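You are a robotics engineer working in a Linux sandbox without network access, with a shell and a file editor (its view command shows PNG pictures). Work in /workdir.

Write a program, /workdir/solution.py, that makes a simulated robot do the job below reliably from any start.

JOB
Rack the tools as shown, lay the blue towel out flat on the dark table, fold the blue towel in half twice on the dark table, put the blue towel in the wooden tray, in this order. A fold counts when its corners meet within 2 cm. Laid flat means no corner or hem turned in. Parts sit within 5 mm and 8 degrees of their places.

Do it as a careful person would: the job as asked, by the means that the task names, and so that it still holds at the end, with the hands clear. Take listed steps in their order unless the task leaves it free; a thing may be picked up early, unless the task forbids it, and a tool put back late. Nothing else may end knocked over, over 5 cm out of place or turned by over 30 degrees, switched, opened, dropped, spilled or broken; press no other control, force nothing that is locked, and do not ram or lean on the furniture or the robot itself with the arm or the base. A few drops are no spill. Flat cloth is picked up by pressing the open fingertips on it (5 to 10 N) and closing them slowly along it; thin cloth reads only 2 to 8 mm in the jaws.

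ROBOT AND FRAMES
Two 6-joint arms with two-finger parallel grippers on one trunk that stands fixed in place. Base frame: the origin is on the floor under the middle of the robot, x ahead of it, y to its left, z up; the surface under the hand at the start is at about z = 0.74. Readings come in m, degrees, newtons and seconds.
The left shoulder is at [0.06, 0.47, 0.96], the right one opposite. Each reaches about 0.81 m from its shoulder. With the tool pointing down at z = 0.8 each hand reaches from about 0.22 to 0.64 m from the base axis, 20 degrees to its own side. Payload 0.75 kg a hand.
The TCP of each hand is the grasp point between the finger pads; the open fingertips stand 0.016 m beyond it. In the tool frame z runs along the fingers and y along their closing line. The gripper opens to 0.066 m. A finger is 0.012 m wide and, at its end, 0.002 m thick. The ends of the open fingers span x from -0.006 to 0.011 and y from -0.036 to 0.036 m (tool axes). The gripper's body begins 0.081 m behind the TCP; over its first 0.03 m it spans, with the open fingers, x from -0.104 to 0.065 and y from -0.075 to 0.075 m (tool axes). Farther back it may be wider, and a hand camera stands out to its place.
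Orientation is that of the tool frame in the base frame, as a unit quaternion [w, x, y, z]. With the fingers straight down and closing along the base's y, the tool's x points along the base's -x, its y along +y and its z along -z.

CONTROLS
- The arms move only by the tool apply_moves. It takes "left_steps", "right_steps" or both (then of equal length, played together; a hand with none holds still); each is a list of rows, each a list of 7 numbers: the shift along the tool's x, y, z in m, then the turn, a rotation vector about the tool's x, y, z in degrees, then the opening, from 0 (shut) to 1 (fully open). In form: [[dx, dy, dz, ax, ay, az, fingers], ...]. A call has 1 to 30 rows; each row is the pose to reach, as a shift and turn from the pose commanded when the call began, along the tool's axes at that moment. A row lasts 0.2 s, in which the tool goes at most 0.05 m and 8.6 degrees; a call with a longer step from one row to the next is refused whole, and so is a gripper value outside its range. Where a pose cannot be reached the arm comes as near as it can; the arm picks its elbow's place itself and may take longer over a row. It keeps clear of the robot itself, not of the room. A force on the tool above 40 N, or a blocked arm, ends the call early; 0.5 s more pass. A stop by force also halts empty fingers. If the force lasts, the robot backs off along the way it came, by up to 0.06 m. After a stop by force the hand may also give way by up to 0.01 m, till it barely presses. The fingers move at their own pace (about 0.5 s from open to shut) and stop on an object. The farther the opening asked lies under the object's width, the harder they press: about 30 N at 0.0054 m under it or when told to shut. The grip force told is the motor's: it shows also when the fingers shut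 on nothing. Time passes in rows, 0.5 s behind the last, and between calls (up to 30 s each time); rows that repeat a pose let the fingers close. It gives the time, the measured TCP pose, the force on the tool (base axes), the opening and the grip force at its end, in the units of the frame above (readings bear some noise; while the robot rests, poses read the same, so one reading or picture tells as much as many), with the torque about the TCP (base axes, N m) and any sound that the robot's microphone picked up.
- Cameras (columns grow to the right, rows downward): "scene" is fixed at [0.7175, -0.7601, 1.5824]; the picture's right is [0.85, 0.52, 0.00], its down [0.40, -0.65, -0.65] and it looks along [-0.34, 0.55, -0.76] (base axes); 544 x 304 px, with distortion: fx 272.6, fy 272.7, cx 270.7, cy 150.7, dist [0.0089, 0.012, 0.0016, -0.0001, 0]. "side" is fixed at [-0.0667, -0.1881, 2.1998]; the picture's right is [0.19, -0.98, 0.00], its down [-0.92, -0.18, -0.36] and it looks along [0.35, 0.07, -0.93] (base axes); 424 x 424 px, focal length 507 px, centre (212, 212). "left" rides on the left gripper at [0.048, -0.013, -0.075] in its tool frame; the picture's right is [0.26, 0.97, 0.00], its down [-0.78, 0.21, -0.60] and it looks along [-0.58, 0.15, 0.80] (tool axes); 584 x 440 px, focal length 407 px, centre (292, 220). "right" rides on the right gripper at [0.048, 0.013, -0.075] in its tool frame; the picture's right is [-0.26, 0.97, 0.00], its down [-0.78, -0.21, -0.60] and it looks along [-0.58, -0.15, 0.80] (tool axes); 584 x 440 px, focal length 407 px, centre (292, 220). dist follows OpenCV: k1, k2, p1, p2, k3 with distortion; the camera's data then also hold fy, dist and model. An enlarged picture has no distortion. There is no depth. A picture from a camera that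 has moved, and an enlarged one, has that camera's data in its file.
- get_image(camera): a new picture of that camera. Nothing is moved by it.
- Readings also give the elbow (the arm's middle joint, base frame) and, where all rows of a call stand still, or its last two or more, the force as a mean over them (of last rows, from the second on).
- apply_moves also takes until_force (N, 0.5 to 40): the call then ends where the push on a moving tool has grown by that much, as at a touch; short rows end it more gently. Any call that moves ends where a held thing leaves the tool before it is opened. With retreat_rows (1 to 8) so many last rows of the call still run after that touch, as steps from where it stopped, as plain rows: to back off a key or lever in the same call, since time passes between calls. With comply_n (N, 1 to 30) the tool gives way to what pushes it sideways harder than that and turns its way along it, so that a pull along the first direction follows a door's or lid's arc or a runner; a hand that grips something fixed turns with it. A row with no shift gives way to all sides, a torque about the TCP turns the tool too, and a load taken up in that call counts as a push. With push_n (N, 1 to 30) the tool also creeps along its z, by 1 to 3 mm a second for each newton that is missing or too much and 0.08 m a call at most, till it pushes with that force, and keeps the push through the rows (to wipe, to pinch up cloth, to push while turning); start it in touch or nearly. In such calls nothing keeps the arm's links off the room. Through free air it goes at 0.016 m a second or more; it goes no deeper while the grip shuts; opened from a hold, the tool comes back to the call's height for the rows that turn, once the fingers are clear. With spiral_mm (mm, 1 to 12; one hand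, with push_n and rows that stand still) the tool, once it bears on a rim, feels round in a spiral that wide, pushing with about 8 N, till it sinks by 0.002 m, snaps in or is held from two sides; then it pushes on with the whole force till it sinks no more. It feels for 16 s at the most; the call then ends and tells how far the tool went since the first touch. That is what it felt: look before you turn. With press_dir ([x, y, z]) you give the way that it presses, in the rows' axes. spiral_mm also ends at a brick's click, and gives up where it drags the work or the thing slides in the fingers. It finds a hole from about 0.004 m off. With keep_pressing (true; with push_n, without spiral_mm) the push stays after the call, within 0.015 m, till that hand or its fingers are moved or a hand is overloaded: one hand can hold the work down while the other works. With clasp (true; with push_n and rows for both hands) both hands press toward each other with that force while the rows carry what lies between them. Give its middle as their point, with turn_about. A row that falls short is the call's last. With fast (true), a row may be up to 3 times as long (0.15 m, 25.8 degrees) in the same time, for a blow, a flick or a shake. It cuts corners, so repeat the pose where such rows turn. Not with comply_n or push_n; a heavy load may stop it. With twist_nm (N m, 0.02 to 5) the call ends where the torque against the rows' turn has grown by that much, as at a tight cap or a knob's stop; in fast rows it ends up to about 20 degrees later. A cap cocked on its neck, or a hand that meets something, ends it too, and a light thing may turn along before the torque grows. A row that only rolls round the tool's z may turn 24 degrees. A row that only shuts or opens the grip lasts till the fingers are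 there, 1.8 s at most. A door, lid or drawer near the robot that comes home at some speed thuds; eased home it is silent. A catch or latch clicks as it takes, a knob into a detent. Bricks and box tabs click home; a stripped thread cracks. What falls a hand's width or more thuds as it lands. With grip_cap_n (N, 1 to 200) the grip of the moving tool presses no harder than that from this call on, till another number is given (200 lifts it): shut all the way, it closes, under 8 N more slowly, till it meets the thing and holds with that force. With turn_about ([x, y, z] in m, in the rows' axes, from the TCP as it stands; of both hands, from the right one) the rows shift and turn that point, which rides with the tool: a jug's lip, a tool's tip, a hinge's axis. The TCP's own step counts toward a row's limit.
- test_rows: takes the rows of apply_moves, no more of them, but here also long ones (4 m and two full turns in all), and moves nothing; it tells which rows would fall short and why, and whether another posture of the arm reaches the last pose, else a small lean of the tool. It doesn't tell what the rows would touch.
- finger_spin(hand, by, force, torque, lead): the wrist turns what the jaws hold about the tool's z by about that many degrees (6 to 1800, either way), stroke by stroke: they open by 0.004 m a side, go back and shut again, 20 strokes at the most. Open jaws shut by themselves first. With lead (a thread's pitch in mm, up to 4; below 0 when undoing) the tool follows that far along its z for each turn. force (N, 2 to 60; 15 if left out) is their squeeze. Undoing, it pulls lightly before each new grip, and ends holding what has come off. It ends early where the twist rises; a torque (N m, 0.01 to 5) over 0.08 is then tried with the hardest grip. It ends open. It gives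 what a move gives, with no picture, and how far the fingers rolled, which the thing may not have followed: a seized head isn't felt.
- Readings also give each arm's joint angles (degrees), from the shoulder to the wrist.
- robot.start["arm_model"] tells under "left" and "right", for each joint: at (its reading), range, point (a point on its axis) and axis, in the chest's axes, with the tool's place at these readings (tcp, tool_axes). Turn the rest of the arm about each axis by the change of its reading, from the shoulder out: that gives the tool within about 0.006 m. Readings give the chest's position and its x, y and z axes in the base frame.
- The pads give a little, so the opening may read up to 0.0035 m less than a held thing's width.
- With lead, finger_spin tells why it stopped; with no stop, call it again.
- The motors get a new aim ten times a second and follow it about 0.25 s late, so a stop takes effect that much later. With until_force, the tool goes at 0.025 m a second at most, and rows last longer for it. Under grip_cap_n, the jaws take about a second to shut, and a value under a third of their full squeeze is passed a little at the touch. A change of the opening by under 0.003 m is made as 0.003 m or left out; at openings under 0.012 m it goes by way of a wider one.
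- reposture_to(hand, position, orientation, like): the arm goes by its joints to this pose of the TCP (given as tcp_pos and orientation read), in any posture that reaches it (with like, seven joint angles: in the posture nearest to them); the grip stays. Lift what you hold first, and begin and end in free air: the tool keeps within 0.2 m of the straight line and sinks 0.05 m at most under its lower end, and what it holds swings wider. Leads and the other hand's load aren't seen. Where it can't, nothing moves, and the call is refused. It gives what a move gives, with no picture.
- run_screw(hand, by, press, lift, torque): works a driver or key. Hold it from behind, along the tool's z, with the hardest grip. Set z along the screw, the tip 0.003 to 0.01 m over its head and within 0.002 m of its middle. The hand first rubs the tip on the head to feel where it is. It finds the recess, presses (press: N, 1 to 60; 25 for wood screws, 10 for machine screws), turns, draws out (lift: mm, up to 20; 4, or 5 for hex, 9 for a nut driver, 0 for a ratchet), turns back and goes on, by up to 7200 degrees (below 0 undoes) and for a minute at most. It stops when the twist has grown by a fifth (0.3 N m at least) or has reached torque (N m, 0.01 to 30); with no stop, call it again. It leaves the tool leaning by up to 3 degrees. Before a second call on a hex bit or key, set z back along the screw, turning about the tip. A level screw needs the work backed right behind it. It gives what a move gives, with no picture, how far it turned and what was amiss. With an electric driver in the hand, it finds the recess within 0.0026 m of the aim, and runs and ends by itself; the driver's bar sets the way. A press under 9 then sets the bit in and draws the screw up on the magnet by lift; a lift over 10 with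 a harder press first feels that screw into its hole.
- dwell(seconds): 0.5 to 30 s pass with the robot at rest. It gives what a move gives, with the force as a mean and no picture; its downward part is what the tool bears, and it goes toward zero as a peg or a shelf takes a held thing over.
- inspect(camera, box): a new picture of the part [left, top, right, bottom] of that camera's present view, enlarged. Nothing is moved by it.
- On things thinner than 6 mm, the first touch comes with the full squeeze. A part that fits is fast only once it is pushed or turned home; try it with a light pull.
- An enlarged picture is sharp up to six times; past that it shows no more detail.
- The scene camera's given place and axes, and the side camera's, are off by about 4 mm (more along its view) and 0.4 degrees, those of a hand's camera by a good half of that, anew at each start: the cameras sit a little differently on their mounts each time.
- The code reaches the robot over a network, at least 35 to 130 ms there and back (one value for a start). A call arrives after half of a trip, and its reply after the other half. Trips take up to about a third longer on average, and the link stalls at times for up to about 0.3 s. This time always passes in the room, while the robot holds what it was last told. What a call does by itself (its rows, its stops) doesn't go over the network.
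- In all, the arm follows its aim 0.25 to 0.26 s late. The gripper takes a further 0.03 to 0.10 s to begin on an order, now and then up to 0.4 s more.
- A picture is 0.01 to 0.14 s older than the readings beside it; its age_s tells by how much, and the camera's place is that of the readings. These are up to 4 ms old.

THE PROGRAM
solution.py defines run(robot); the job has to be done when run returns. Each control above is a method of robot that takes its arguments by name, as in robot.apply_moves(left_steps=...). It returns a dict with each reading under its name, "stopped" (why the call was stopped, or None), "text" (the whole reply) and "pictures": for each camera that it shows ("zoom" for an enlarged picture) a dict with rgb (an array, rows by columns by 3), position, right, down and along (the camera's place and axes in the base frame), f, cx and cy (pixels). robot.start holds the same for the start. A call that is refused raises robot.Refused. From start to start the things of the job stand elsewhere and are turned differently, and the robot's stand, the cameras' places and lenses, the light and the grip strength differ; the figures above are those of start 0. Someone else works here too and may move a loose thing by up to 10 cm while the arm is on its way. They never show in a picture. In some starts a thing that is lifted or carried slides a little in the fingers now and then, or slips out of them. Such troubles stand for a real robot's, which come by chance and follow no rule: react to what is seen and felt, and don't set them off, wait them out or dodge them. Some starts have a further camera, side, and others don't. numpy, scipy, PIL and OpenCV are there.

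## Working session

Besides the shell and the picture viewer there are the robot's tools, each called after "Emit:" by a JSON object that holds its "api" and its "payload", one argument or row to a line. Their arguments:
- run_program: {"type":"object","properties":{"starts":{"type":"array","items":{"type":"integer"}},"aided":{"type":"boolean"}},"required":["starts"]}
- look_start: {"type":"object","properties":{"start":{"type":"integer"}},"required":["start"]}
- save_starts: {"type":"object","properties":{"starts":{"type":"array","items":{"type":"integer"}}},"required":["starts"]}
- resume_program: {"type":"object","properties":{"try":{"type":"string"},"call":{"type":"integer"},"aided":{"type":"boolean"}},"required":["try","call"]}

Start 0 reads:
t: 0.0
left_tcp_pos: [0.3371, 0.1035, 1.0481]
left_orientation: [-0.005, 0.003, 1.0, 0.006]
left_force: [0.3, 0.1, 0.7]
left_wrist_torque: [-0.03, -0.03, 0.01]
left_gripper_width: 0.066
left_finger_force: 0.0
left_joint angles: [52.9, 21.3, 0.0, 62.9, 0.1, 96.7, 52.6]
left_elbow: [0.1591, 0.3388, 1.218]
right_tcp_pos: [0.3037, -0.1794, 1.0714]
right_orientation: [-0.005, -0.002, 1.0, -0.005]
right_force: [-0.4, -0.2, 0.4]
right_wrist_torque: [-0.01, 0.01, 0.02]
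right_gripper_width: 0.066
right_finger_force: 0.1
right_joint angles: [50.0, 4.5, 0.0, 82.3, 0.1, 94.1, 49.7]
right_elbow: [0.1129, -0.407, 1.2539]
chest position: [0.0, 0.0001, 0.96]
chest axes: [[1.0, 0.0, 0.0], [0.0, 1.0, 0.0], [0.0, 0.0, 1.0]]
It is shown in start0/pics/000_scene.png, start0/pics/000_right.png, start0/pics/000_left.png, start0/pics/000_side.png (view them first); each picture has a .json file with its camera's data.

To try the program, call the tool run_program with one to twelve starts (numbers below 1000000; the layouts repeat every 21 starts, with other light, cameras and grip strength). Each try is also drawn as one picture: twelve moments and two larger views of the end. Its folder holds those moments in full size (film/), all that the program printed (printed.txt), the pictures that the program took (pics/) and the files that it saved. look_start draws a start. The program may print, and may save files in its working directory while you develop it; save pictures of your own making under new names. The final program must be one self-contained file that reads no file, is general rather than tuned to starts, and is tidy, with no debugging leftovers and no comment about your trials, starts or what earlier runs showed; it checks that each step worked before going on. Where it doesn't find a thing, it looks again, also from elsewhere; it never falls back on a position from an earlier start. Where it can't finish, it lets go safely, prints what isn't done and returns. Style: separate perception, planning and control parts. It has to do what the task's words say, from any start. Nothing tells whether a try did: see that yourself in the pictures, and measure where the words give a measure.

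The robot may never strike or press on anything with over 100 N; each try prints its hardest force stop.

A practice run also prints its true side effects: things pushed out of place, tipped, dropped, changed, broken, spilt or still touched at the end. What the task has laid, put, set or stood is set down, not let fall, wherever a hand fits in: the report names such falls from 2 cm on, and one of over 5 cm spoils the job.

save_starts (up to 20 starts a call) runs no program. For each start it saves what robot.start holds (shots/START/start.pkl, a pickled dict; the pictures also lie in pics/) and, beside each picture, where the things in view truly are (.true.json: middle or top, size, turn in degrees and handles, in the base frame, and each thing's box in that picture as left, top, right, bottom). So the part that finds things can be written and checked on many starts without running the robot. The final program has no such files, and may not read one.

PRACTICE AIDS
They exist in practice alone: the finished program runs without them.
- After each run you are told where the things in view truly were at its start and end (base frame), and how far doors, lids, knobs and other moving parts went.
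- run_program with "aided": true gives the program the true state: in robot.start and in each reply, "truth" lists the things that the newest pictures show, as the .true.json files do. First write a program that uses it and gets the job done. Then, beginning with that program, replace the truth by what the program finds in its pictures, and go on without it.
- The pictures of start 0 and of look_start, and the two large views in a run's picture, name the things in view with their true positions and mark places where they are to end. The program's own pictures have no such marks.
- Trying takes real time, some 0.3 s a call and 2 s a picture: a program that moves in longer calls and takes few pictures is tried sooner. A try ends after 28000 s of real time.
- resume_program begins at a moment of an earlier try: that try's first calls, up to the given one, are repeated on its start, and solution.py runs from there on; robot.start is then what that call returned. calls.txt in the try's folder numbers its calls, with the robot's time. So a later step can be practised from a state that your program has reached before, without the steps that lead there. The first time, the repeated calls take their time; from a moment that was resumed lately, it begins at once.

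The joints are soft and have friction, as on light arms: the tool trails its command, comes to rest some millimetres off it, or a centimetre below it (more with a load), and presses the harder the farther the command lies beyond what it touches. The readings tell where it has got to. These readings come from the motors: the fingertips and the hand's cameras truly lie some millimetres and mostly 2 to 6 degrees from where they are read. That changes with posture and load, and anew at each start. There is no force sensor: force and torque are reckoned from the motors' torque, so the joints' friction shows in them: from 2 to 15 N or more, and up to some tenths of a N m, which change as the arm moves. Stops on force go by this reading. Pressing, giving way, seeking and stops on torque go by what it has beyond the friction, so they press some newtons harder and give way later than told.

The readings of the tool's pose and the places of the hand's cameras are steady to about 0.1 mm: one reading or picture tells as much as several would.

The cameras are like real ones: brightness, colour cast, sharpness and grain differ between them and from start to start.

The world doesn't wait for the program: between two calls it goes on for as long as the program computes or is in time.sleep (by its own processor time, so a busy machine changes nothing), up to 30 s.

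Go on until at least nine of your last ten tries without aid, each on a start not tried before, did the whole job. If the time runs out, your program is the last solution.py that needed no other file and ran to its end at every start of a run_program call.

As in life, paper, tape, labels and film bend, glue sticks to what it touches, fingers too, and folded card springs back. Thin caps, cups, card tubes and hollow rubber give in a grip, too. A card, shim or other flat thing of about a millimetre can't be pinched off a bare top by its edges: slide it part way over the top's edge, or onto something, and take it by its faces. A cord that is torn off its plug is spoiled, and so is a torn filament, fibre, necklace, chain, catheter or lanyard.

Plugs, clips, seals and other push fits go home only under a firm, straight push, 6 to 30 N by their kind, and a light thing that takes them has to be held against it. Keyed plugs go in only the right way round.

```bash
cd /workdir; ls -laR . | head -50; cat start0/pics/*.json; nproc; free -g; python3 -V; pip list 2>/dev/null
```

```text
.:
total 16
drwxr-xr-x  4 agent agent 4096 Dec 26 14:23 .
drwxr-xr-x 22 root  root  4096 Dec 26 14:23 ..
drwxr-xr-x  2 agent agent 4096 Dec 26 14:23 pics
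drwxr-xr-x  3 agent agent 4096 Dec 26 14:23 start0

./pics:
total 8
drwxr-xr-x 2 agent agent 4096 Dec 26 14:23 .
drwxr-xr-x 4 agent agent 4096 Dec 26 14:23 ..

./start0:
total 12
drwxr-xr-x 3 agent agent 4096 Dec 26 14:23 .
drwxr-xr-x 4 agent agent 4096 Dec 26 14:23 ..
drwxr-xr-x 2 agent agent 4096 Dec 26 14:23 pics

./start0/pics:
total 1232
drwxr-xr-x 2 agent agent   4096 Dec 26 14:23 .
drwxr-xr-x 3 agent agent   4096 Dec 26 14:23 ..
-rw-r--r-- 1 agent agent    197 Jan  1  1970 000_left.json
-rw-r--r-- 1 agent agent 372884 Jan  1  1970 000_left.png
-rw-r--r-- 1 agent agent    201 Jan  1  1970 000_right.json
-rw-r--r-- 1 agent agent 283296 Jan  1  1970 000_right.png
-rw-r--r-- 1 agent agent    275 Jan  1  1970 000_scene.json
-rw-r--r-- 1 agent agent 278380 Jan  1  1970 000_scene.png
-rw-r--r-- 1 agent agent    200 Jan  1  1970 000_side.json
-rw-r--r-- 1 agent agent 293033 Jan  1  1970 000_side.png
{"position": [0.2909, 0.089, 1.1233], "right": [-0.2518, 0.9677, 0.0126], "down": [0.7831, 0.1961, 0.5902], "along": [0.5687, 0.1585, -0.8072], "f": 406.8, "cx": 292.0, "cy": 220.0, "age_s": 0.045}{"position": [0.2555, -0.1657, 1.1475], "right": [0.2522, 0.9675, -0.0145], "down": [0.7828, -0.1952, 0.5908], "along": [0.5688, -0.1603, -0.8067], "f": 406.8, "cx": 292.0, "cy": 220.0, "age_s": 0.019}{"position": [0.7175, -0.7601, 1.5824], "right": [0.8519, 0.5237, 0.0], "down": [0.3982, -0.6478, -0.6494], "along": [-0.3401, 0.5533, -0.7604], "f": 272.6, "cx": 270.7, "cy": 150.7, "fy": 272.7, "dist": [0.0089, 0.012, 0.0016, -0.0001, 0], "model": "radial", "age_s": 0.048}{"position": [-0.0667, -0.1881, 2.1998], "right": [0.1949, -0.9808, 0.0], "down": [-0.9152, -0.1818, -0.3597], "along": [0.3528, 0.0701, -0.9331], "f": 507.2, "cx": 212.0, "cy": 212.0, "age_s": 0.035}2
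               total        used        free      shared  buff/cache   available
Mem:               3           0           3           0           0           3
Swap:              0           0           0
Python 3.13.15
```

View /workdir/start0/pics/000_scene.png

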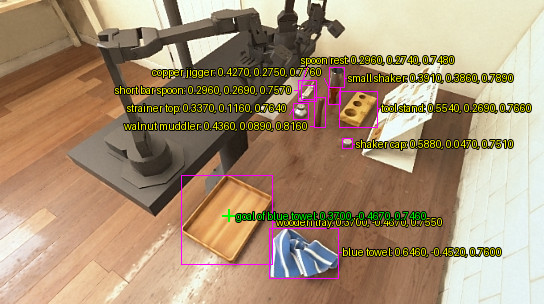

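View /workdir/start0/pics/000_side.png

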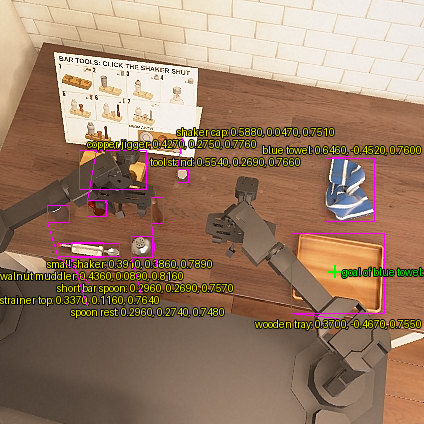

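View /workdir/start0/pics/000_left.png

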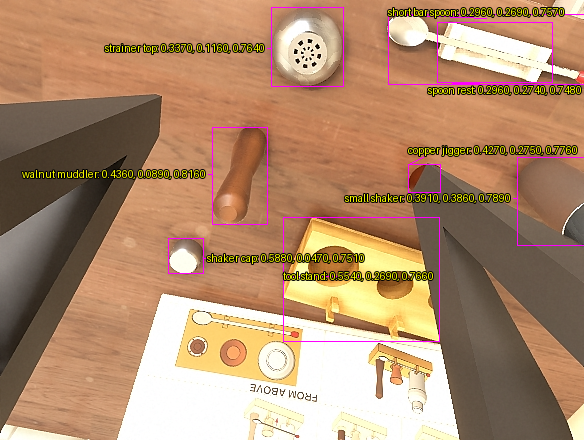

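View /workdir/start0/pics/000_right.png

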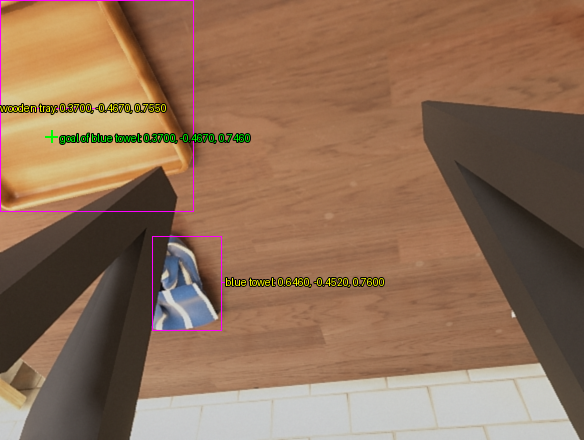

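Emit:
{"api": "save_starts", "payload": {
  "starts": [0,1,2,3,4,5,6,7,8,9,10,11,12,13,14,15,16,17,18,19]
}}

```text
shots/0: start.pkl, pics/000_scene.true.json, pics/000_right.true.json, pics/000_left.true.json, pics/000_side.true.json
shots/1: start.pkl, pics/000_scene.true.json, pics/000_right.true.json, pics/000_left.true.json, pics/000_side.true.json
shots/2: start.pkl, pics/000_scene.true.json, pics/000_right.true.json, pics/000_left.true.json, pics/000_side.true.json
shots/3: start.pkl, pics/000_scene.true.json, pics/000_right.true.json, pics/000_left.true.json, pics/000_side.true.json
shots/4: start.pkl, pics/000_scene.true.json, pics/000_right.true.json, pics/000_left.true.json, pics/000_side.true.json
shots/5: start.pkl, pics/000_scene.true.json, pics/000_right.true.json, pics/000_left.true.json, pics/000_side.true.json
shots/6: start.pkl, pics/000_scene.true.json, pics/000_right.true.json, pics/000_left.true.json, pics/000_side.true.json
shots/7: start.pkl, pics/000_scene.true.json, pics/000_right.true.json, pics/000_left.true.json, pics/000_side.true.json
shots/8: start.pkl, pics/000_scene.true.json, pics/000_right.true.json, pics/000_left.true.json, pics/000_side.true.json
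shots/9: start.pkl, pics/000_scene.true.json, pics/000_right.true.json, pics/000_left.true.json, pics/000_side.true.json
shots/10: start.pkl, pics/000_scene.true.json, pics/000_right.true.json, pics/000_left.true.json, pics/000_side.true.json
shots/11: start.pkl, pics/000_scene.true.json, pics/000_right.true.json, pics/000_left.true.json, pics/000_side.true.json
shots/12: start.pkl, pics/000_scene.true.json, pics/000_right.true.json, pics/000_left.true.json, pics/000_side.true.json
shots/13: start.pkl, pics/000_scene.true.json, pics/000_right.true.json, pics/000_left.true.json, pics/000_side.true.json
shots/14: start.pkl, pics/000_scene.true.json, pics/000_right.true.json, pics/000_left.true.json, pics/000_side.true.json
shots/15: start.pkl, pics/000_scene.true.json, pics/000_right.true.json, pics/000_left.true.json, pics/000_side.true.json
shots/16: start.pkl, pics/000_scene.true.json, pics/000_right.true.json, pics/000_left.true.json, pics/000_side.true.json
shots/17: start.pkl, pics/000_scene.true.json, pics/000_right.true.json, pics/000_left.true.json, pics/000_side.true.json
shots/18: start.pkl, pics/000_scene.true.json, pics/000_right.true.json, pics/000_left.true.json, pics/000_side.true.json
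shots/19: start.pkl, pics/000_scene.true.json, pics/000_right.true.json, pics/000_left.true.json, pics/000_side.true.json
```

Emit:
{"api": "save_starts", "payload": {
  "starts": [20,21,22,23,24,25,26,27,28,29,30,31,32,33,34,35,36,37,38,39]
}}

```text
shots/20: start.pkl, pics/000_scene.true.json, pics/000_right.true.json, pics/000_left.true.json, pics/000_side.true.json
shots/21: start.pkl, pics/000_scene.true.json, pics/000_right.true.json, pics/000_left.true.json, pics/000_side.true.json
shots/22: start.pkl, pics/000_scene.true.json, pics/000_right.true.json, pics/000_left.true.json, pics/000_side.true.json
shots/23: start.pkl, pics/000_scene.true.json, pics/000_right.true.json, pics/000_left.true.json, pics/000_side.true.json
shots/24: start.pkl, pics/000_scene.true.json, pics/000_right.true.json, pics/000_left.true.json, pics/000_side.true.json
shots/25: start.pkl, pics/000_scene.true.json, pics/000_right.true.json, pics/000_left.true.json, pics/000_side.true.json
shots/26: start.pkl, pics/000_scene.true.json, pics/000_right.true.json, pics/000_left.true.json, pics/000_side.true.json
shots/27: start.pkl, pics/000_scene.true.json, pics/000_right.true.json, pics/000_left.true.json, pics/000_side.true.json
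shots/28: start.pkl, pics/000_scene.true.json, pics/000_right.true.json, pics/000_left.true.json, pics/000_side.true.json
shots/29: start.pkl, pics/000_scene.true.json, pics/000_right.true.json, pics/000_left.true.json, pics/000_side.true.json
shots/30: start.pkl, pics/000_scene.true.json, pics/000_right.true.json, pics/000_left.true.json, pics/000_side.true.json
shots/31: start.pkl, pics/000_scene.true.json, pics/000_right.true.json, pics/000_left.true.json, pics/000_side.true.json
shots/32: start.pkl, pics/000_scene.true.json, pics/000_right.true.json, pics/000_left.true.json, pics/000_side.true.json
shots/33: start.pkl, pics/000_scene.true.json, pics/000_right.true.json, pics/000_left.true.json, pics/000_side.true.json
shots/34: start.pkl, pics/000_scene.true.json, pics/000_right.true.json, pics/000_left.true.json, pics/000_side.true.json
shots/35: start.pkl, pics/000_scene.true.json, pics/000_right.true.json, pics/000_left.true.json, pics/000_side.true.json
shots/36: start.pkl, pics/000_scene.true.json, pics/000_right.true.json, pics/000_left.true.json, pics/000_side.true.json
shots/37: start.pkl, pics/000_scene.true.json, pics/000_right.true.json, pics/000_left.true.json, pics/000_side.true.json
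shots/38: start.pkl, pics/000_scene.true.json, pics/000_right.true.json, pics/000_left.true.json, pics/000_side.true.json
shots/39: start.pkl, pics/000_scene.true.json, pics/000_right.true.json, pics/000_left.true.json, pics/000_side.true.json
```

```bash
cd /workdir; mkdir -p tools view; cat > tools/mont.py <<'E'
import sys,cv2,numpy as np
def mont(files,out,cols=3,scale=1.0,labels=None):
    ims=[cv2.imread(f) if isinstance(f,str) else f for f in files]
    ims=[cv2.resize(i,None,fx=scale,fy=scale,interpolation=cv2.INTER_CUBIC if scale>1 else cv2.INTER_AREA) if scale!=1 else i.copy() for i in ims]
    h=max(i.shape[0] for i in ims);w=max(i.shape[1] for i in ims)
    rows=(len(ims)+cols-1)//cols
    M=np.zeros((rows*h,cols*w,3),np.uint8)
    for k,i in enumerate(ims):
        if labels: cv2.putText(i,str(labels[k]),(4,16),0,0.55,(0,0,0),3);cv2.putText(i,str(labels[k]),(4,16),0,0.55,(0,255,255),1)
        M[k//cols*h:k//cols*h+i.shape[0],k%cols*w:k%cols*w+i.shape[1]]=i
    cv2.imwrite(out,M)
if __name__=='__main__':
    mont(sys.argv[4:],sys.argv[1],int(sys.argv[2]),float(sys.argv[3]),[f.split('/')[-3]+' '+f.split('/')[-1][:-4] if f.count('/')>1 else f for f in sys.argv[4:]])
E
python3 tools/mont.py view/a.png 3 1 $(for i in 0 1 2 3 4 5 6 7 8 9 10 11; do echo shots/$i/pics/000_scene.png; done)
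python3 tools/mont.py view/b.png 4 1 $(for i in 0 1 2 3 4 5 6 7 8 9 10 11; do echo shots/$i/pics/000_side.png; done)
python3 - <<'E'
import json,pickle
for s in range(40):
    T={}
    for c in ['scene','side','left','right']:
        for t in json.load(open(f'shots/{s}/pics/000_{c}.true.json'))['things']:
            T[t['name']+('T' if 'top' in t else '')]=t
    d=pickle.load(open(f'shots/{s}/start.pkl','rb'))
    print(s, ' '.join(f"{n[:14]}:{(t.get('centre') or t.get('top'))[:2]}{t.get('yaw','')}" for n,t in T.items() if n!='wooden trayT'))
E
```

```text
0 tool stand:[0.554, 0.269]87.0 small shaker:[0.391, 0.386]84.0 copper jigger:[0.427, 0.275]-155.0 walnut muddler:[0.436, 0.089]58.0 short bar spoo:[0.296, 0.269]-87.0 strainer top:[0.337, 0.116]-5.0 shaker cap:[0.588, 0.047]-72.0 blue towel:[0.646, -0.452] dark tableT:[0.63, -0.1]-90.0 spoon rest:[0.296, 0.274]-87.0 wooden tray:[0.37, -0.467]-88.0
1 tool stand:[0.597, 0.238]-95.0 small shaker:[0.542, 0.439]4.0 copper jigger:[0.417, 0.097]162.0 walnut muddler:[0.329, 0.444]22.0 short bar spoo:[0.408, 0.368]-69.0 strainer top:[0.471, 0.565]148.0 shaker cap:[0.344, 0.166]-66.0 blue towel:[0.663, -0.336] dark tableT:[0.63, 0.0]-90.0 wooden tray:[0.383, -0.363]-92.0 spoon rest:[0.406, 0.372]-69.0
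2 tool stand:[0.589, 0.249]-113.0 small shaker:[0.44, 0.304]135.0 copper jigger:[0.466, 0.459]-173.0 walnut muddler:[0.35, 0.191]-20.0 short bar spoo:[0.299, 0.247]-93.0 strainer top:[0.508, 0.047]6.0 shaker cap:[0.437, 0.157]110.0 blue towel:[0.65, -0.391] dark tableT:[0.63, -0.1]-90.0 spoon rest:[0.299, 0.252]-93.0 wooden tray:[0.381, -0.457]-86.0
3 tool stand:[0.592, 0.385]63.0 small shaker:[0.447, 0.499]-90.0 copper jigger:[0.331, 0.458]70.0 walnut muddler:[0.49, 0.093]-84.0 short bar spoo:[0.294, 0.304]-95.0 strainer top:[0.418, 0.227]-158.0 shaker cap:[0.595, 0.125]-136.0 blue towel:[0.661, -0.282] dark tableT:[0.63, 0.0]-90.0 wooden tray:[0.368, -0.265]-91.0
4 tool stand:[0.583, 0.441]70.0 small shaker:[0.453, 0.499]-90.0 copper jigger:[0.37, 0.49]-103.0 walnut muddler:[0.312, 0.558]-27.0 short bar spoo:[0.292, 0.31]-90.0 strainer top:[0.447, 0.381]92.0 shaker cap:[0.551, 0.163]43.0 blue towel:[0.629, -0.228] dark tableT:[0.63, 0.05]-90.0 spoon rest:[0.292, 0.315]-90.0 wooden tray:[0.367, -0.27]-90.0
5 tool stand:[0.597, 0.318]-91.0 small shaker:[0.485, 0.576]4.0 copper jigger:[0.478, 0.213]84.0 walnut muddler:[0.361, 0.4]-65.0 short bar spoo:[0.304, 0.413]-87.0 strainer top:[0.469, 0.411]60.0 shaker cap:[0.407, 0.491]174.0 blue towel:[0.644, -0.284] dark tableT:[0.63, 0.0]-90.0 spoon rest:[0.304, 0.418]-87.0
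6 tool stand:[0.548, 0.449]-37.0 small shaker:[0.34, 0.134]9.0 copper jigger:[0.376, 0.296]-117.0 walnut muddler:[0.578, 0.233]-9.0 short bar spoo:[0.293, 0.348]-83.0 strainer top:[0.378, 0.486]89.0 shaker cap:[0.497, 0.305]70.0 blue towel:[0.646, -0.291] dark tableT:[0.63, 0.0]-90.0 spoon rest:[0.293, 0.353]-83.0 wooden tray:[0.381, -0.311]-94.0
7 tool stand:[0.589, 0.232]106.0 small shaker:[0.436, 0.151]-167.0 copper jigger:[0.566, 0.514]152.0 walnut muddler:[0.513, 0.417]57.0 short bar spoo:[0.293, 0.318]-91.0 strainer top:[0.452, 0.247]-67.0 shaker cap:[0.357, 0.331]112.0 blue towel:[0.653, -0.302] dark tableT:[0.63, 0.0]-90.0 wooden tray:[0.38, -0.399]-94.0
8 tool stand:[0.573, 0.449]-131.0 small shaker:[0.384, 0.411]2.0 copper jigger:[0.453, 0.283]-82.0 walnut muddler:[0.438, 0.063]-98.0 short bar spoo:[0.29, 0.284]-87.0 strainer top:[0.522, 0.154]-88.0 shaker cap:[0.647, 0.135]115.0 blue towel:[0.624, -0.3] dark tableT:[0.63, 0.0]-90.0 spoon rest:[0.29, 0.289]-87.0 wooden tray:[0.385, -0.335]-87.0
9 tool stand:[0.594, 0.215]-107.0 small shaker:[0.544, 0.421]145.0 copper jigger:[0.365, 0.193]9.0 walnut muddler:[0.461, 0.314]-104.0 short bar spoo:[0.296, 0.205]-82.0 strainer top:[0.457, 0.226]-102.0 shaker cap:[0.336, -0.023]153.0 blue towel:[0.634, -0.429] dark tableT:[0.63, -0.1]-90.0 wooden tray:[0.381, -0.477]-86.0 spoon rest:[0.295, 0.209]-82.0
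10 tool stand:[0.623, 0.328]-84.0 small shaker:[0.381, 0.454]-131.0 copper jigger:[0.357, 0.267]-167.0 walnut muddler:[0.514, 0.402]175.0 short bar spoo:[0.286, 0.393]-85.0 strainer top:[0.451, 0.272]170.0 shaker cap:[0.464, 0.034]94.0 blue towel:[0.646, -0.351] dark tableT:[0.63, 0.0]-90.0 wooden tray:[0.384, -0.348]-92.0 spoon rest:[0.285, 0.397]-85.0
11 tool stand:[0.63, 0.256]-86.0 small shaker:[0.442, 0.313]-179.0 copper jigger:[0.428, 0.407]2.0 walnut muddler:[0.371, 0.3]-21.0 short bar spoo:[0.306, 0.135]-79.0 strainer top:[0.561, 0.088]-101.0 shaker cap:[0.399, -0.039]-79.0 blue towel:[0.638, -0.424] dark tableT:[0.63, -0.1]-90.0 spoon rest:[0.305, 0.14]-79.0 wooden tray:[0.382, -0.433]-91.0
12 tool stand:[0.633, 0.193]-93.0 small shaker:[0.433, 0.079]47.0 copper jigger:[0.314, 0.399]-27.0 walnut muddler:[0.54, 0.244]4.0 short bar spoo:[0.295, 0.178]-88.0 strainer top:[0.494, 0.377]56.0 shaker cap:[0.402, 0.358]103.0 blue towel:[0.678, -0.433] dark tableT:[0.63, -0.1]-90.0 wooden tray:[0.378, -0.454]-91.0
13 tool stand:[0.585, 0.113]-58.0 small shaker:[0.444, 0.364]-38.0 copper jigger:[0.41, 0.472]153.0 walnut muddler:[0.423, 0.222]30.0 short bar spoo:[0.327, 0.176]-97.0 strainer top:[0.427, 0.067]21.0 shaker cap:[0.57, 0.382]55.0 blue towel:[0.619, -0.484] dark tableT:[0.63, -0.1]-90.0 spoon rest:[0.328, 0.181]-97.0 wooden tray:[0.385, -0.442]-93.0
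14 tool stand:[0.61, 0.401]94.0 small shaker:[0.394, 0.551]128.0 copper jigger:[0.36, 0.415]-30.0 walnut muddler:[0.629, 0.554]-174.0 short bar spoo:[0.285, 0.378]-90.0 strainer top:[0.457, 0.412]-64.0 shaker cap:[0.456, 0.268]134.0 blue towel:[0.626, -0.235] dark tableT:[0.63, 0.1]-90.0 wooden tray:[0.372, -0.237]-88.0 spoon rest:[0.285, 0.382]-90.0
15 tool stand:[0.568, 0.32]-88.0 small shaker:[0.455, 0.571]-44.0 copper jigger:[0.354, 0.108]26.0 walnut muddler:[0.433, 0.401]165.0 short bar spoo:[0.298, 0.319]-83.0 strainer top:[0.431, 0.331]-97.0 shaker cap:[0.414, 0.212]77.0 blue towel:[0.651, -0.332] dark tableT:[0.63, 0.0]-90.0 wooden tray:[0.378, -0.327]-87.0 spoon rest:[0.297, 0.324]-83.0
16 tool stand:[0.604, 0.255]-97.0 small shaker:[0.441, 0.311]2.0 copper jigger:[0.453, 0.445]149.0 walnut muddler:[0.588, 0.022]-55.0 short bar spoo:[0.32, 0.199]-76.0 strainer top:[0.481, 0.171]-107.0 shaker cap:[0.36, 0.386]-163.0 blue towel:[0.648, -0.366] dark tableT:[0.63, -0.1]-90.0 wooden tray:[0.373, -0.455]-92.0
17 tool stand:[0.593, 0.332]95.0 small shaker:[0.597, 0.512]-29.0 copper jigger:[0.38, 0.53]-165.0 walnut muddler:[0.308, 0.135]7.0 short bar spoo:[0.346, 0.369]-75.0 strainer top:[0.529, 0.142]-177.0 shaker cap:[0.473, 0.231]-94.0 blue towel:[0.644, -0.324] dark tableT:[0.63, 0.0]-90.0 spoon rest:[0.345, 0.374]-75.0 wooden tray:[0.38, -0.357]-95.0
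18 tool stand:[0.559, 0.438]-72.0 small shaker:[0.523, 0.185]-18.0 copper jigger:[0.375, 0.421]101.0 walnut muddler:[0.41, 0.535]24.0 short bar spoo:[0.318, 0.263]-82.0 strainer top:[0.417, 0.233]6.0 shaker cap:[0.339, 0.529]-34.0 blue towel:[0.632, -0.368] dark tableT:[0.63, 0.0]-90.0 spoon rest:[0.317, 0.268]-82.0 wooden tray:[0.39, -0.36]-90.0
19 tool stand:[0.612, 0.297]-82.0 small shaker:[0.418, 0.058]-166.0 copper jigger:[0.413, 0.189]89.0 walnut muddler:[0.453, 0.375]-12.0 short bar spoo:[0.336, 0.242]-100.0 strainer top:[0.421, 0.462]21.0 shaker cap:[0.608, 0.061]149.0 blue towel:[0.627, -0.467] dark tableT:[0.63, -0.1]-90.0 spoon rest:[0.337, 0.247]-100.0 wooden tray:[0.384, -0.491]-88.0 leaflet:[0.793, 0.232]-90.0
20 tool stand:[0.569, 0.347]-171.0 small shaker:[0.508, 0.536]-36.0 copper jigger:[0.378, 0.14]-75.0 walnut muddler:[0.37, 0.255]-172.0 short bar spoo:[0.299, 0.321]-95.0 strainer top:[0.39, 0.436]-120.0 shaker cap:[0.475, 0.107]-107.0 blue towel:[0.619, -0.326] dark tableT:[0.63, 0.0]-90.0 spoon rest:[0.299, 0.326]-95.0 wooden tray:[0.381, -0.374]-93.0
21 tool stand:[0.554, 0.269]87.0 small shaker:[0.391, 0.386]84.0 copper jigger:[0.427, 0.275]-155.0 walnut muddler:[0.436, 0.089]58.0 short bar spoo:[0.296, 0.269]-87.0 strainer top:[0.337, 0.116]-5.0 shaker cap:[0.588, 0.047]-72.0 blue towel:[0.646, -0.452] dark tableT:[0.63, -0.1]-90.0 spoon rest:[0.296, 0.274]-87.0 wooden tray:[0.37, -0.467]-88.0
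22 tool stand:[0.597, 0.238]-95.0 small shaker:[0.542, 0.439]4.0 copper jigger:[0.417, 0.097]162.0 walnut muddler:[0.329, 0.444]22.0 short bar spoo:[0.408, 0.368]-69.0 strainer top:[0.471, 0.565]148.0 shaker cap:[0.344, 0.166]-66.0 blue towel:[0.663, -0.336] dark tableT:[0.63, 0.0]-90.0 wooden tray:[0.383, -0.363]-92.0 spoon rest:[0.406, 0.372]-69.0
23 tool stand:[0.589, 0.249]-113.0 small shaker:[0.44, 0.304]135.0 copper jigger:[0.466, 0.459]-173.0 walnut muddler:[0.35, 0.191]-20.0 short bar spoo:[0.299, 0.247]-93.0 strainer top:[0.508, 0.047]6.0 shaker cap:[0.437, 0.157]110.0 blue towel:[0.65, -0.391] dark tableT:[0.63, -0.1]-90.0 wooden tray:[0.381, -0.457]-86.0 spoon rest:[0.299, 0.252]-93.0
24 tool stand:[0.592, 0.385]63.0 small shaker:[0.447, 0.499]-90.0 copper jigger:[0.331, 0.458]70.0 walnut muddler:[0.49, 0.093]-84.0 short bar spoo:[0.294, 0.304]-95.0 strainer top:[0.418, 0.227]-158.0 shaker cap:[0.595, 0.125]-136.0 blue towel:[0.661, -0.282] dark tableT:[0.63, 0.0]-90.0 wooden tray:[0.368, -0.265]-91.0 spoon rest:[0.295, 0.309]-95.0
25 tool stand:[0.583, 0.441]70.0 small shaker:[0.453, 0.499]-90.0 copper jigger:[0.37, 0.49]-103.0 walnut muddler:[0.312, 0.558]-27.0 short bar spoo:[0.292, 0.31]-90.0 strainer top:[0.447, 0.381]92.0 shaker cap:[0.551, 0.163]43.0 blue towel:[0.629, -0.228] dark tableT:[0.63, 0.05]-90.0 spoon rest:[0.292, 0.315]-90.0 wooden tray:[0.367, -0.27]-90.0
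26 tool stand:[0.597, 0.318]-91.0 small shaker:[0.485, 0.576]4.0 copper jigger:[0.478, 0.213]84.0 walnut muddler:[0.361, 0.4]-65.0 short bar spoo:[0.304, 0.413]-87.0 strainer top:[0.469, 0.411]60.0 shaker cap:[0.407, 0.491]174.0 blue towel:[0.644, -0.284] dark tableT:[0.63, 0.0]-90.0 wooden tray:[0.386, -0.382]-87.0 spoon rest:[0.304, 0.418]-87.0
27 tool stand:[0.548, 0.448]-37.0 small shaker:[0.34, 0.134]9.0 copper jigger:[0.376, 0.296]-117.0 walnut muddler:[0.578, 0.233]-9.0 short bar spoo:[0.293, 0.348]-83.0 strainer top:[0.378, 0.485]89.0 shaker cap:[0.497, 0.304]70.0 blue towel:[0.646, -0.292] dark tableT:[0.63, 0.0]-90.0 wooden tray:[0.381, -0.311]-94.0 spoon rest:[0.293, 0.353]-83.0
28 tool stand:[0.588, 0.232]106.0 small shaker:[0.436, 0.152]-167.0 copper jigger:[0.566, 0.514]152.0 walnut muddler:[0.513, 0.417]57.0 short bar spoo:[0.293, 0.319]-90.0 strainer top:[0.452, 0.247]-67.0 shaker cap:[0.357, 0.331]112.0 blue towel:[0.653, -0.302] dark tableT:[0.63, 0.0]-90.0 wooden tray:[0.38, -0.399]-94.0 spoon rest:[0.293, 0.323]-90.0
29 tool stand:[0.573, 0.449]-131.0 small shaker:[0.384, 0.412]2.0 copper jigger:[0.453, 0.283]-82.0 walnut muddler:[0.438, 0.063]-98.0 short bar spoo:[0.29, 0.284]-87.0 strainer top:[0.522, 0.154]-88.0 shaker cap:[0.647, 0.135]115.0 blue towel:[0.624, -0.3] dark tableT:[0.63, 0.0]-90.0 wooden tray:[0.385, -0.335]-87.0 spoon rest:[0.29, 0.289]-87.0
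30 tool stand:[0.594, 0.216]-107.0 small shaker:[0.543, 0.422]145.0 copper jigger:[0.365, 0.194]9.0 walnut muddler:[0.461, 0.315]-104.0 short bar spoo:[0.296, 0.205]-82.0 strainer top:[0.457, 0.226]-102.0 shaker cap:[0.336, -0.023]153.0 blue towel:[0.634, -0.428] dark tableT:[0.63, -0.1]-90.0 spoon rest:[0.295, 0.209]-82.0 wooden tray:[0.382, -0.477]-86.0
31 tool stand:[0.623, 0.328]-84.0 small shaker:[0.381, 0.454]-131.0 copper jigger:[0.357, 0.267]-167.0 walnut muddler:[0.514, 0.402]175.0 short bar spoo:[0.286, 0.393]-85.0 strainer top:[0.451, 0.272]170.0 shaker cap:[0.464, 0.034]94.0 blue towel:[0.646, -0.351] dark tableT:[0.63, 0.0]-90.0 spoon rest:[0.285, 0.397]-85.0 wooden tray:[0.384, -0.348]-92.0
32 tool stand:[0.63, 0.256]-86.0 small shaker:[0.442, 0.313]-179.0 copper jigger:[0.428, 0.407]2.0 walnut muddler:[0.371, 0.3]-21.0 short bar spoo:[0.306, 0.135]-79.0 strainer top:[0.561, 0.088]-101.0 shaker cap:[0.399, -0.039]-79.0 blue towel:[0.638, -0.424] dark tableT:[0.63, -0.1]-90.0 wooden tray:[0.382, -0.433]-91.0
33 tool stand:[0.633, 0.193]-93.0 small shaker:[0.433, 0.079]47.0 copper jigger:[0.314, 0.399]-27.0 walnut muddler:[0.54, 0.244]4.0 short bar spoo:[0.295, 0.178]-88.0 strainer top:[0.494, 0.377]56.0 shaker cap:[0.402, 0.358]103.0 blue towel:[0.678, -0.433] dark tableT:[0.63, -0.1]-90.0 wooden tray:[0.378, -0.454]-91.0
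34 tool stand:[0.585, 0.113]-58.0 small shaker:[0.444, 0.364]-38.0 copper jigger:[0.41, 0.472]153.0 walnut muddler:[0.423, 0.222]30.0 short bar spoo:[0.327, 0.176]-97.0 strainer top:[0.427, 0.067]21.0 shaker cap:[0.57, 0.382]55.0 blue towel:[0.619, -0.484] dark tableT:[0.63, -0.1]-90.0 spoon rest:[0.328, 0.181]-97.0 wooden tray:[0.385, -0.442]-93.0
35 tool stand:[0.61, 0.401]94.0 small shaker:[0.394, 0.551]128.0 copper jigger:[0.361, 0.415]-30.0 walnut muddler:[0.629, 0.554]-174.0 short bar spoo:[0.285, 0.377]-90.0 strainer top:[0.457, 0.412]-64.0 shaker cap:[0.456, 0.268]134.0 blue towel:[0.626, -0.236] dark tableT:[0.63, 0.1]-90.0 wooden tray:[0.372, -0.237]-88.0 spoon rest:[0.285, 0.382]-90.0
36 tool stand:[0.568, 0.32]-88.0 small shaker:[0.455, 0.571]-44.0 copper jigger:[0.354, 0.108]26.0 walnut muddler:[0.433, 0.401]165.0 short bar spoo:[0.298, 0.319]-83.0 strainer top:[0.431, 0.331]-97.0 shaker cap:[0.414, 0.212]77.0 blue towel:[0.651, -0.332] dark tableT:[0.63, 0.0]-90.0 spoon rest:[0.297, 0.324]-83.0 wooden tray:[0.378, -0.327]-87.0
37 tool stand:[0.604, 0.255]-97.0 small shaker:[0.441, 0.311]2.0 copper jigger:[0.453, 0.445]149.0 walnut muddler:[0.588, 0.022]-55.0 short bar spoo:[0.32, 0.199]-76.0 strainer top:[0.481, 0.171]-107.0 shaker cap:[0.36, 0.386]-163.0 blue towel:[0.648, -0.366] dark tableT:[0.63, -0.1]-90.0 spoon rest:[0.319, 0.203]-76.0 wooden tray:[0.373, -0.455]-92.0
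38 tool stand:[0.593, 0.332]95.0 small shaker:[0.597, 0.512]-29.0 copper jigger:[0.38, 0.53]-165.0 walnut muddler:[0.308, 0.135]7.0 short bar spoo:[0.346, 0.369]-75.0 strainer top:[0.529, 0.142]-177.0 shaker cap:[0.473, 0.231]-94.0 blue towel:[0.644, -0.324] dark tableT:[0.63, 0.0]-90.0 wooden tray:[0.38, -0.357]-95.0
39 tool stand:[0.559, 0.438]-72.0 small shaker:[0.523, 0.185]-18.0 copper jigger:[0.375, 0.421]101.0 walnut muddler:[0.41, 0.535]24.0 short bar spoo:[0.318, 0.263]-82.0 strainer top:[0.417, 0.233]6.0 shaker cap:[0.339, 0.529]-34.0 blue towel:[0.632, -0.368] dark tableT:[0.63, 0.0]-90.0 spoon rest:[0.317, 0.268]-82.0 leaflet:[0.796, 0.251]-103.0
```

View /workdir/view/a.png

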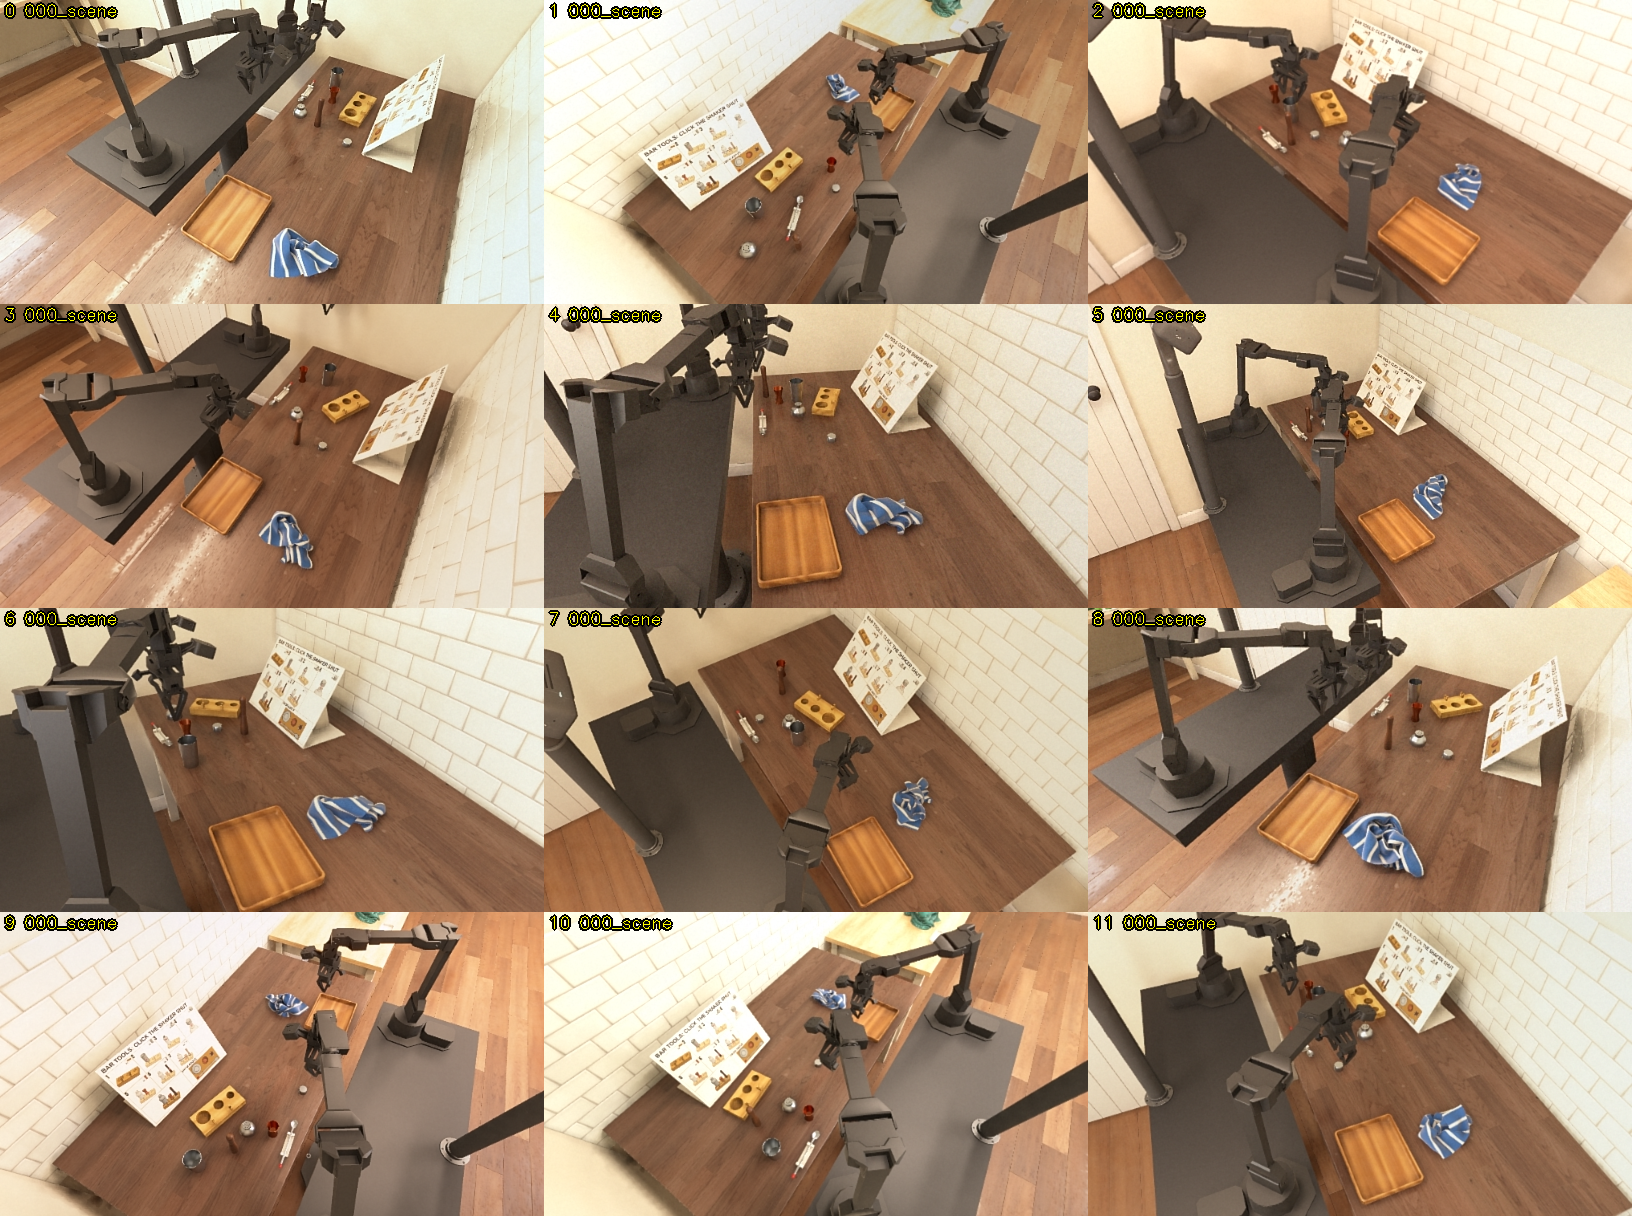

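View /workdir/view/b.png

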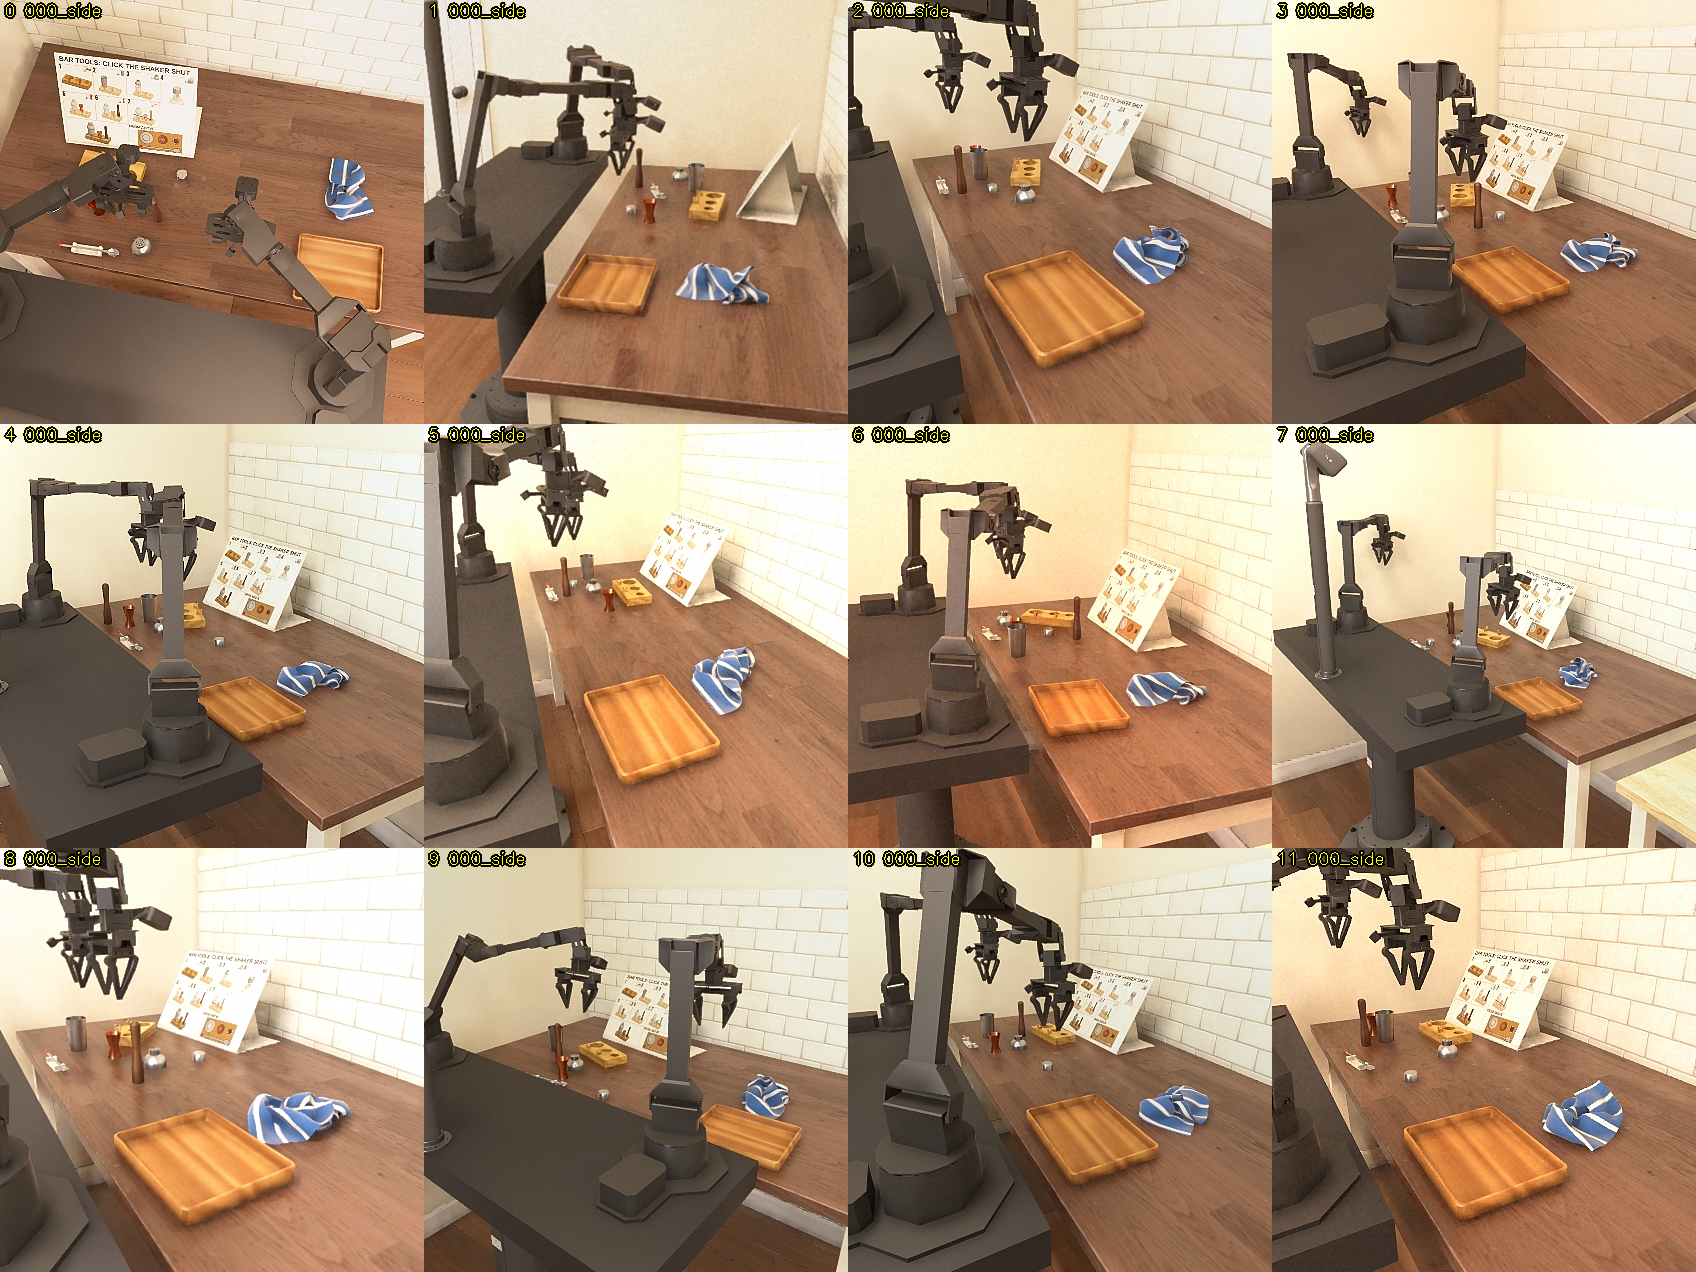

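```bash
cd /workdir; cat > solution.py <<'E'
import numpy as np, pickle, time
from scipy.spatial.transform import Rotation as Ro
def q2R(q): return Ro.from_quat([q[1],q[2],q[3],q[0]]).as_matrix()
DOWN=np.diag([-1.,1,-1])
def run(robot):
    s=robot.start
    print([a for a in dir(robot) if not a.startswith('__')])
    cmd={h:(np.array(s[h+'_tcp_pos']),q2R(s[h+'_orientation'])) for h in ('left','right')}
    def go(h,p,R,g=1,**k):
        p0,R0=cmd[h]; d=R0.T@(np.array(p)-p0); rv=Ro.from_matrix(R0.T@R).as_rotvec(degrees=True)
        n=int(max(np.linalg.norm(d)/0.04,np.linalg.norm(rv)/8,1))+1
        rows=[[*(d*i/n),*(rv*i/n),g] for i in range(1,n+1)]
        t=time.time()
        r=robot.apply_moves(**{h+'_steps':[[float(x) for x in w] for w in rows]},**k)
        cmd[h]=(np.array(p),R)
        print('GO',h,p,time.time()-t,list(r['pictures']),'\n',r['text']); return r
    r=robot.inspect(camera='side',box=[45,40,210,165]); print(r['text'], {k:(v if k!='rgb' else v.shape) for k,v in r['pictures']['zoom'].items()})
    ry=lambda a:Ro.from_euler('y',a,degrees=True).as_matrix()
    go('left',[0.55,0.25,1.0],ry(-25)@DOWN)
    r=robot.get_image(camera='left'); print(r['text'])
    robot.inspect(camera='left',box=[100,100,340,280])
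    robot.inspect(camera='left',box=[280,100,520,280])
    robot.inspect(camera='left',box=[100,240,340,420])
    robot.inspect(camera='left',box=[280,240,520,420])
    go('left',[0.55,0.27,0.9],DOWN)
    robot.get_image(camera='left')
    go('left',[0.45,0.27,0.9],ry(30)@DOWN)
    robot.get_image(camera='left')
    go('left',[0.3,0.27,0.9],ry(30)@DOWN)
    robot.get_image(camera='left')
E
```

```text
(no output)
```

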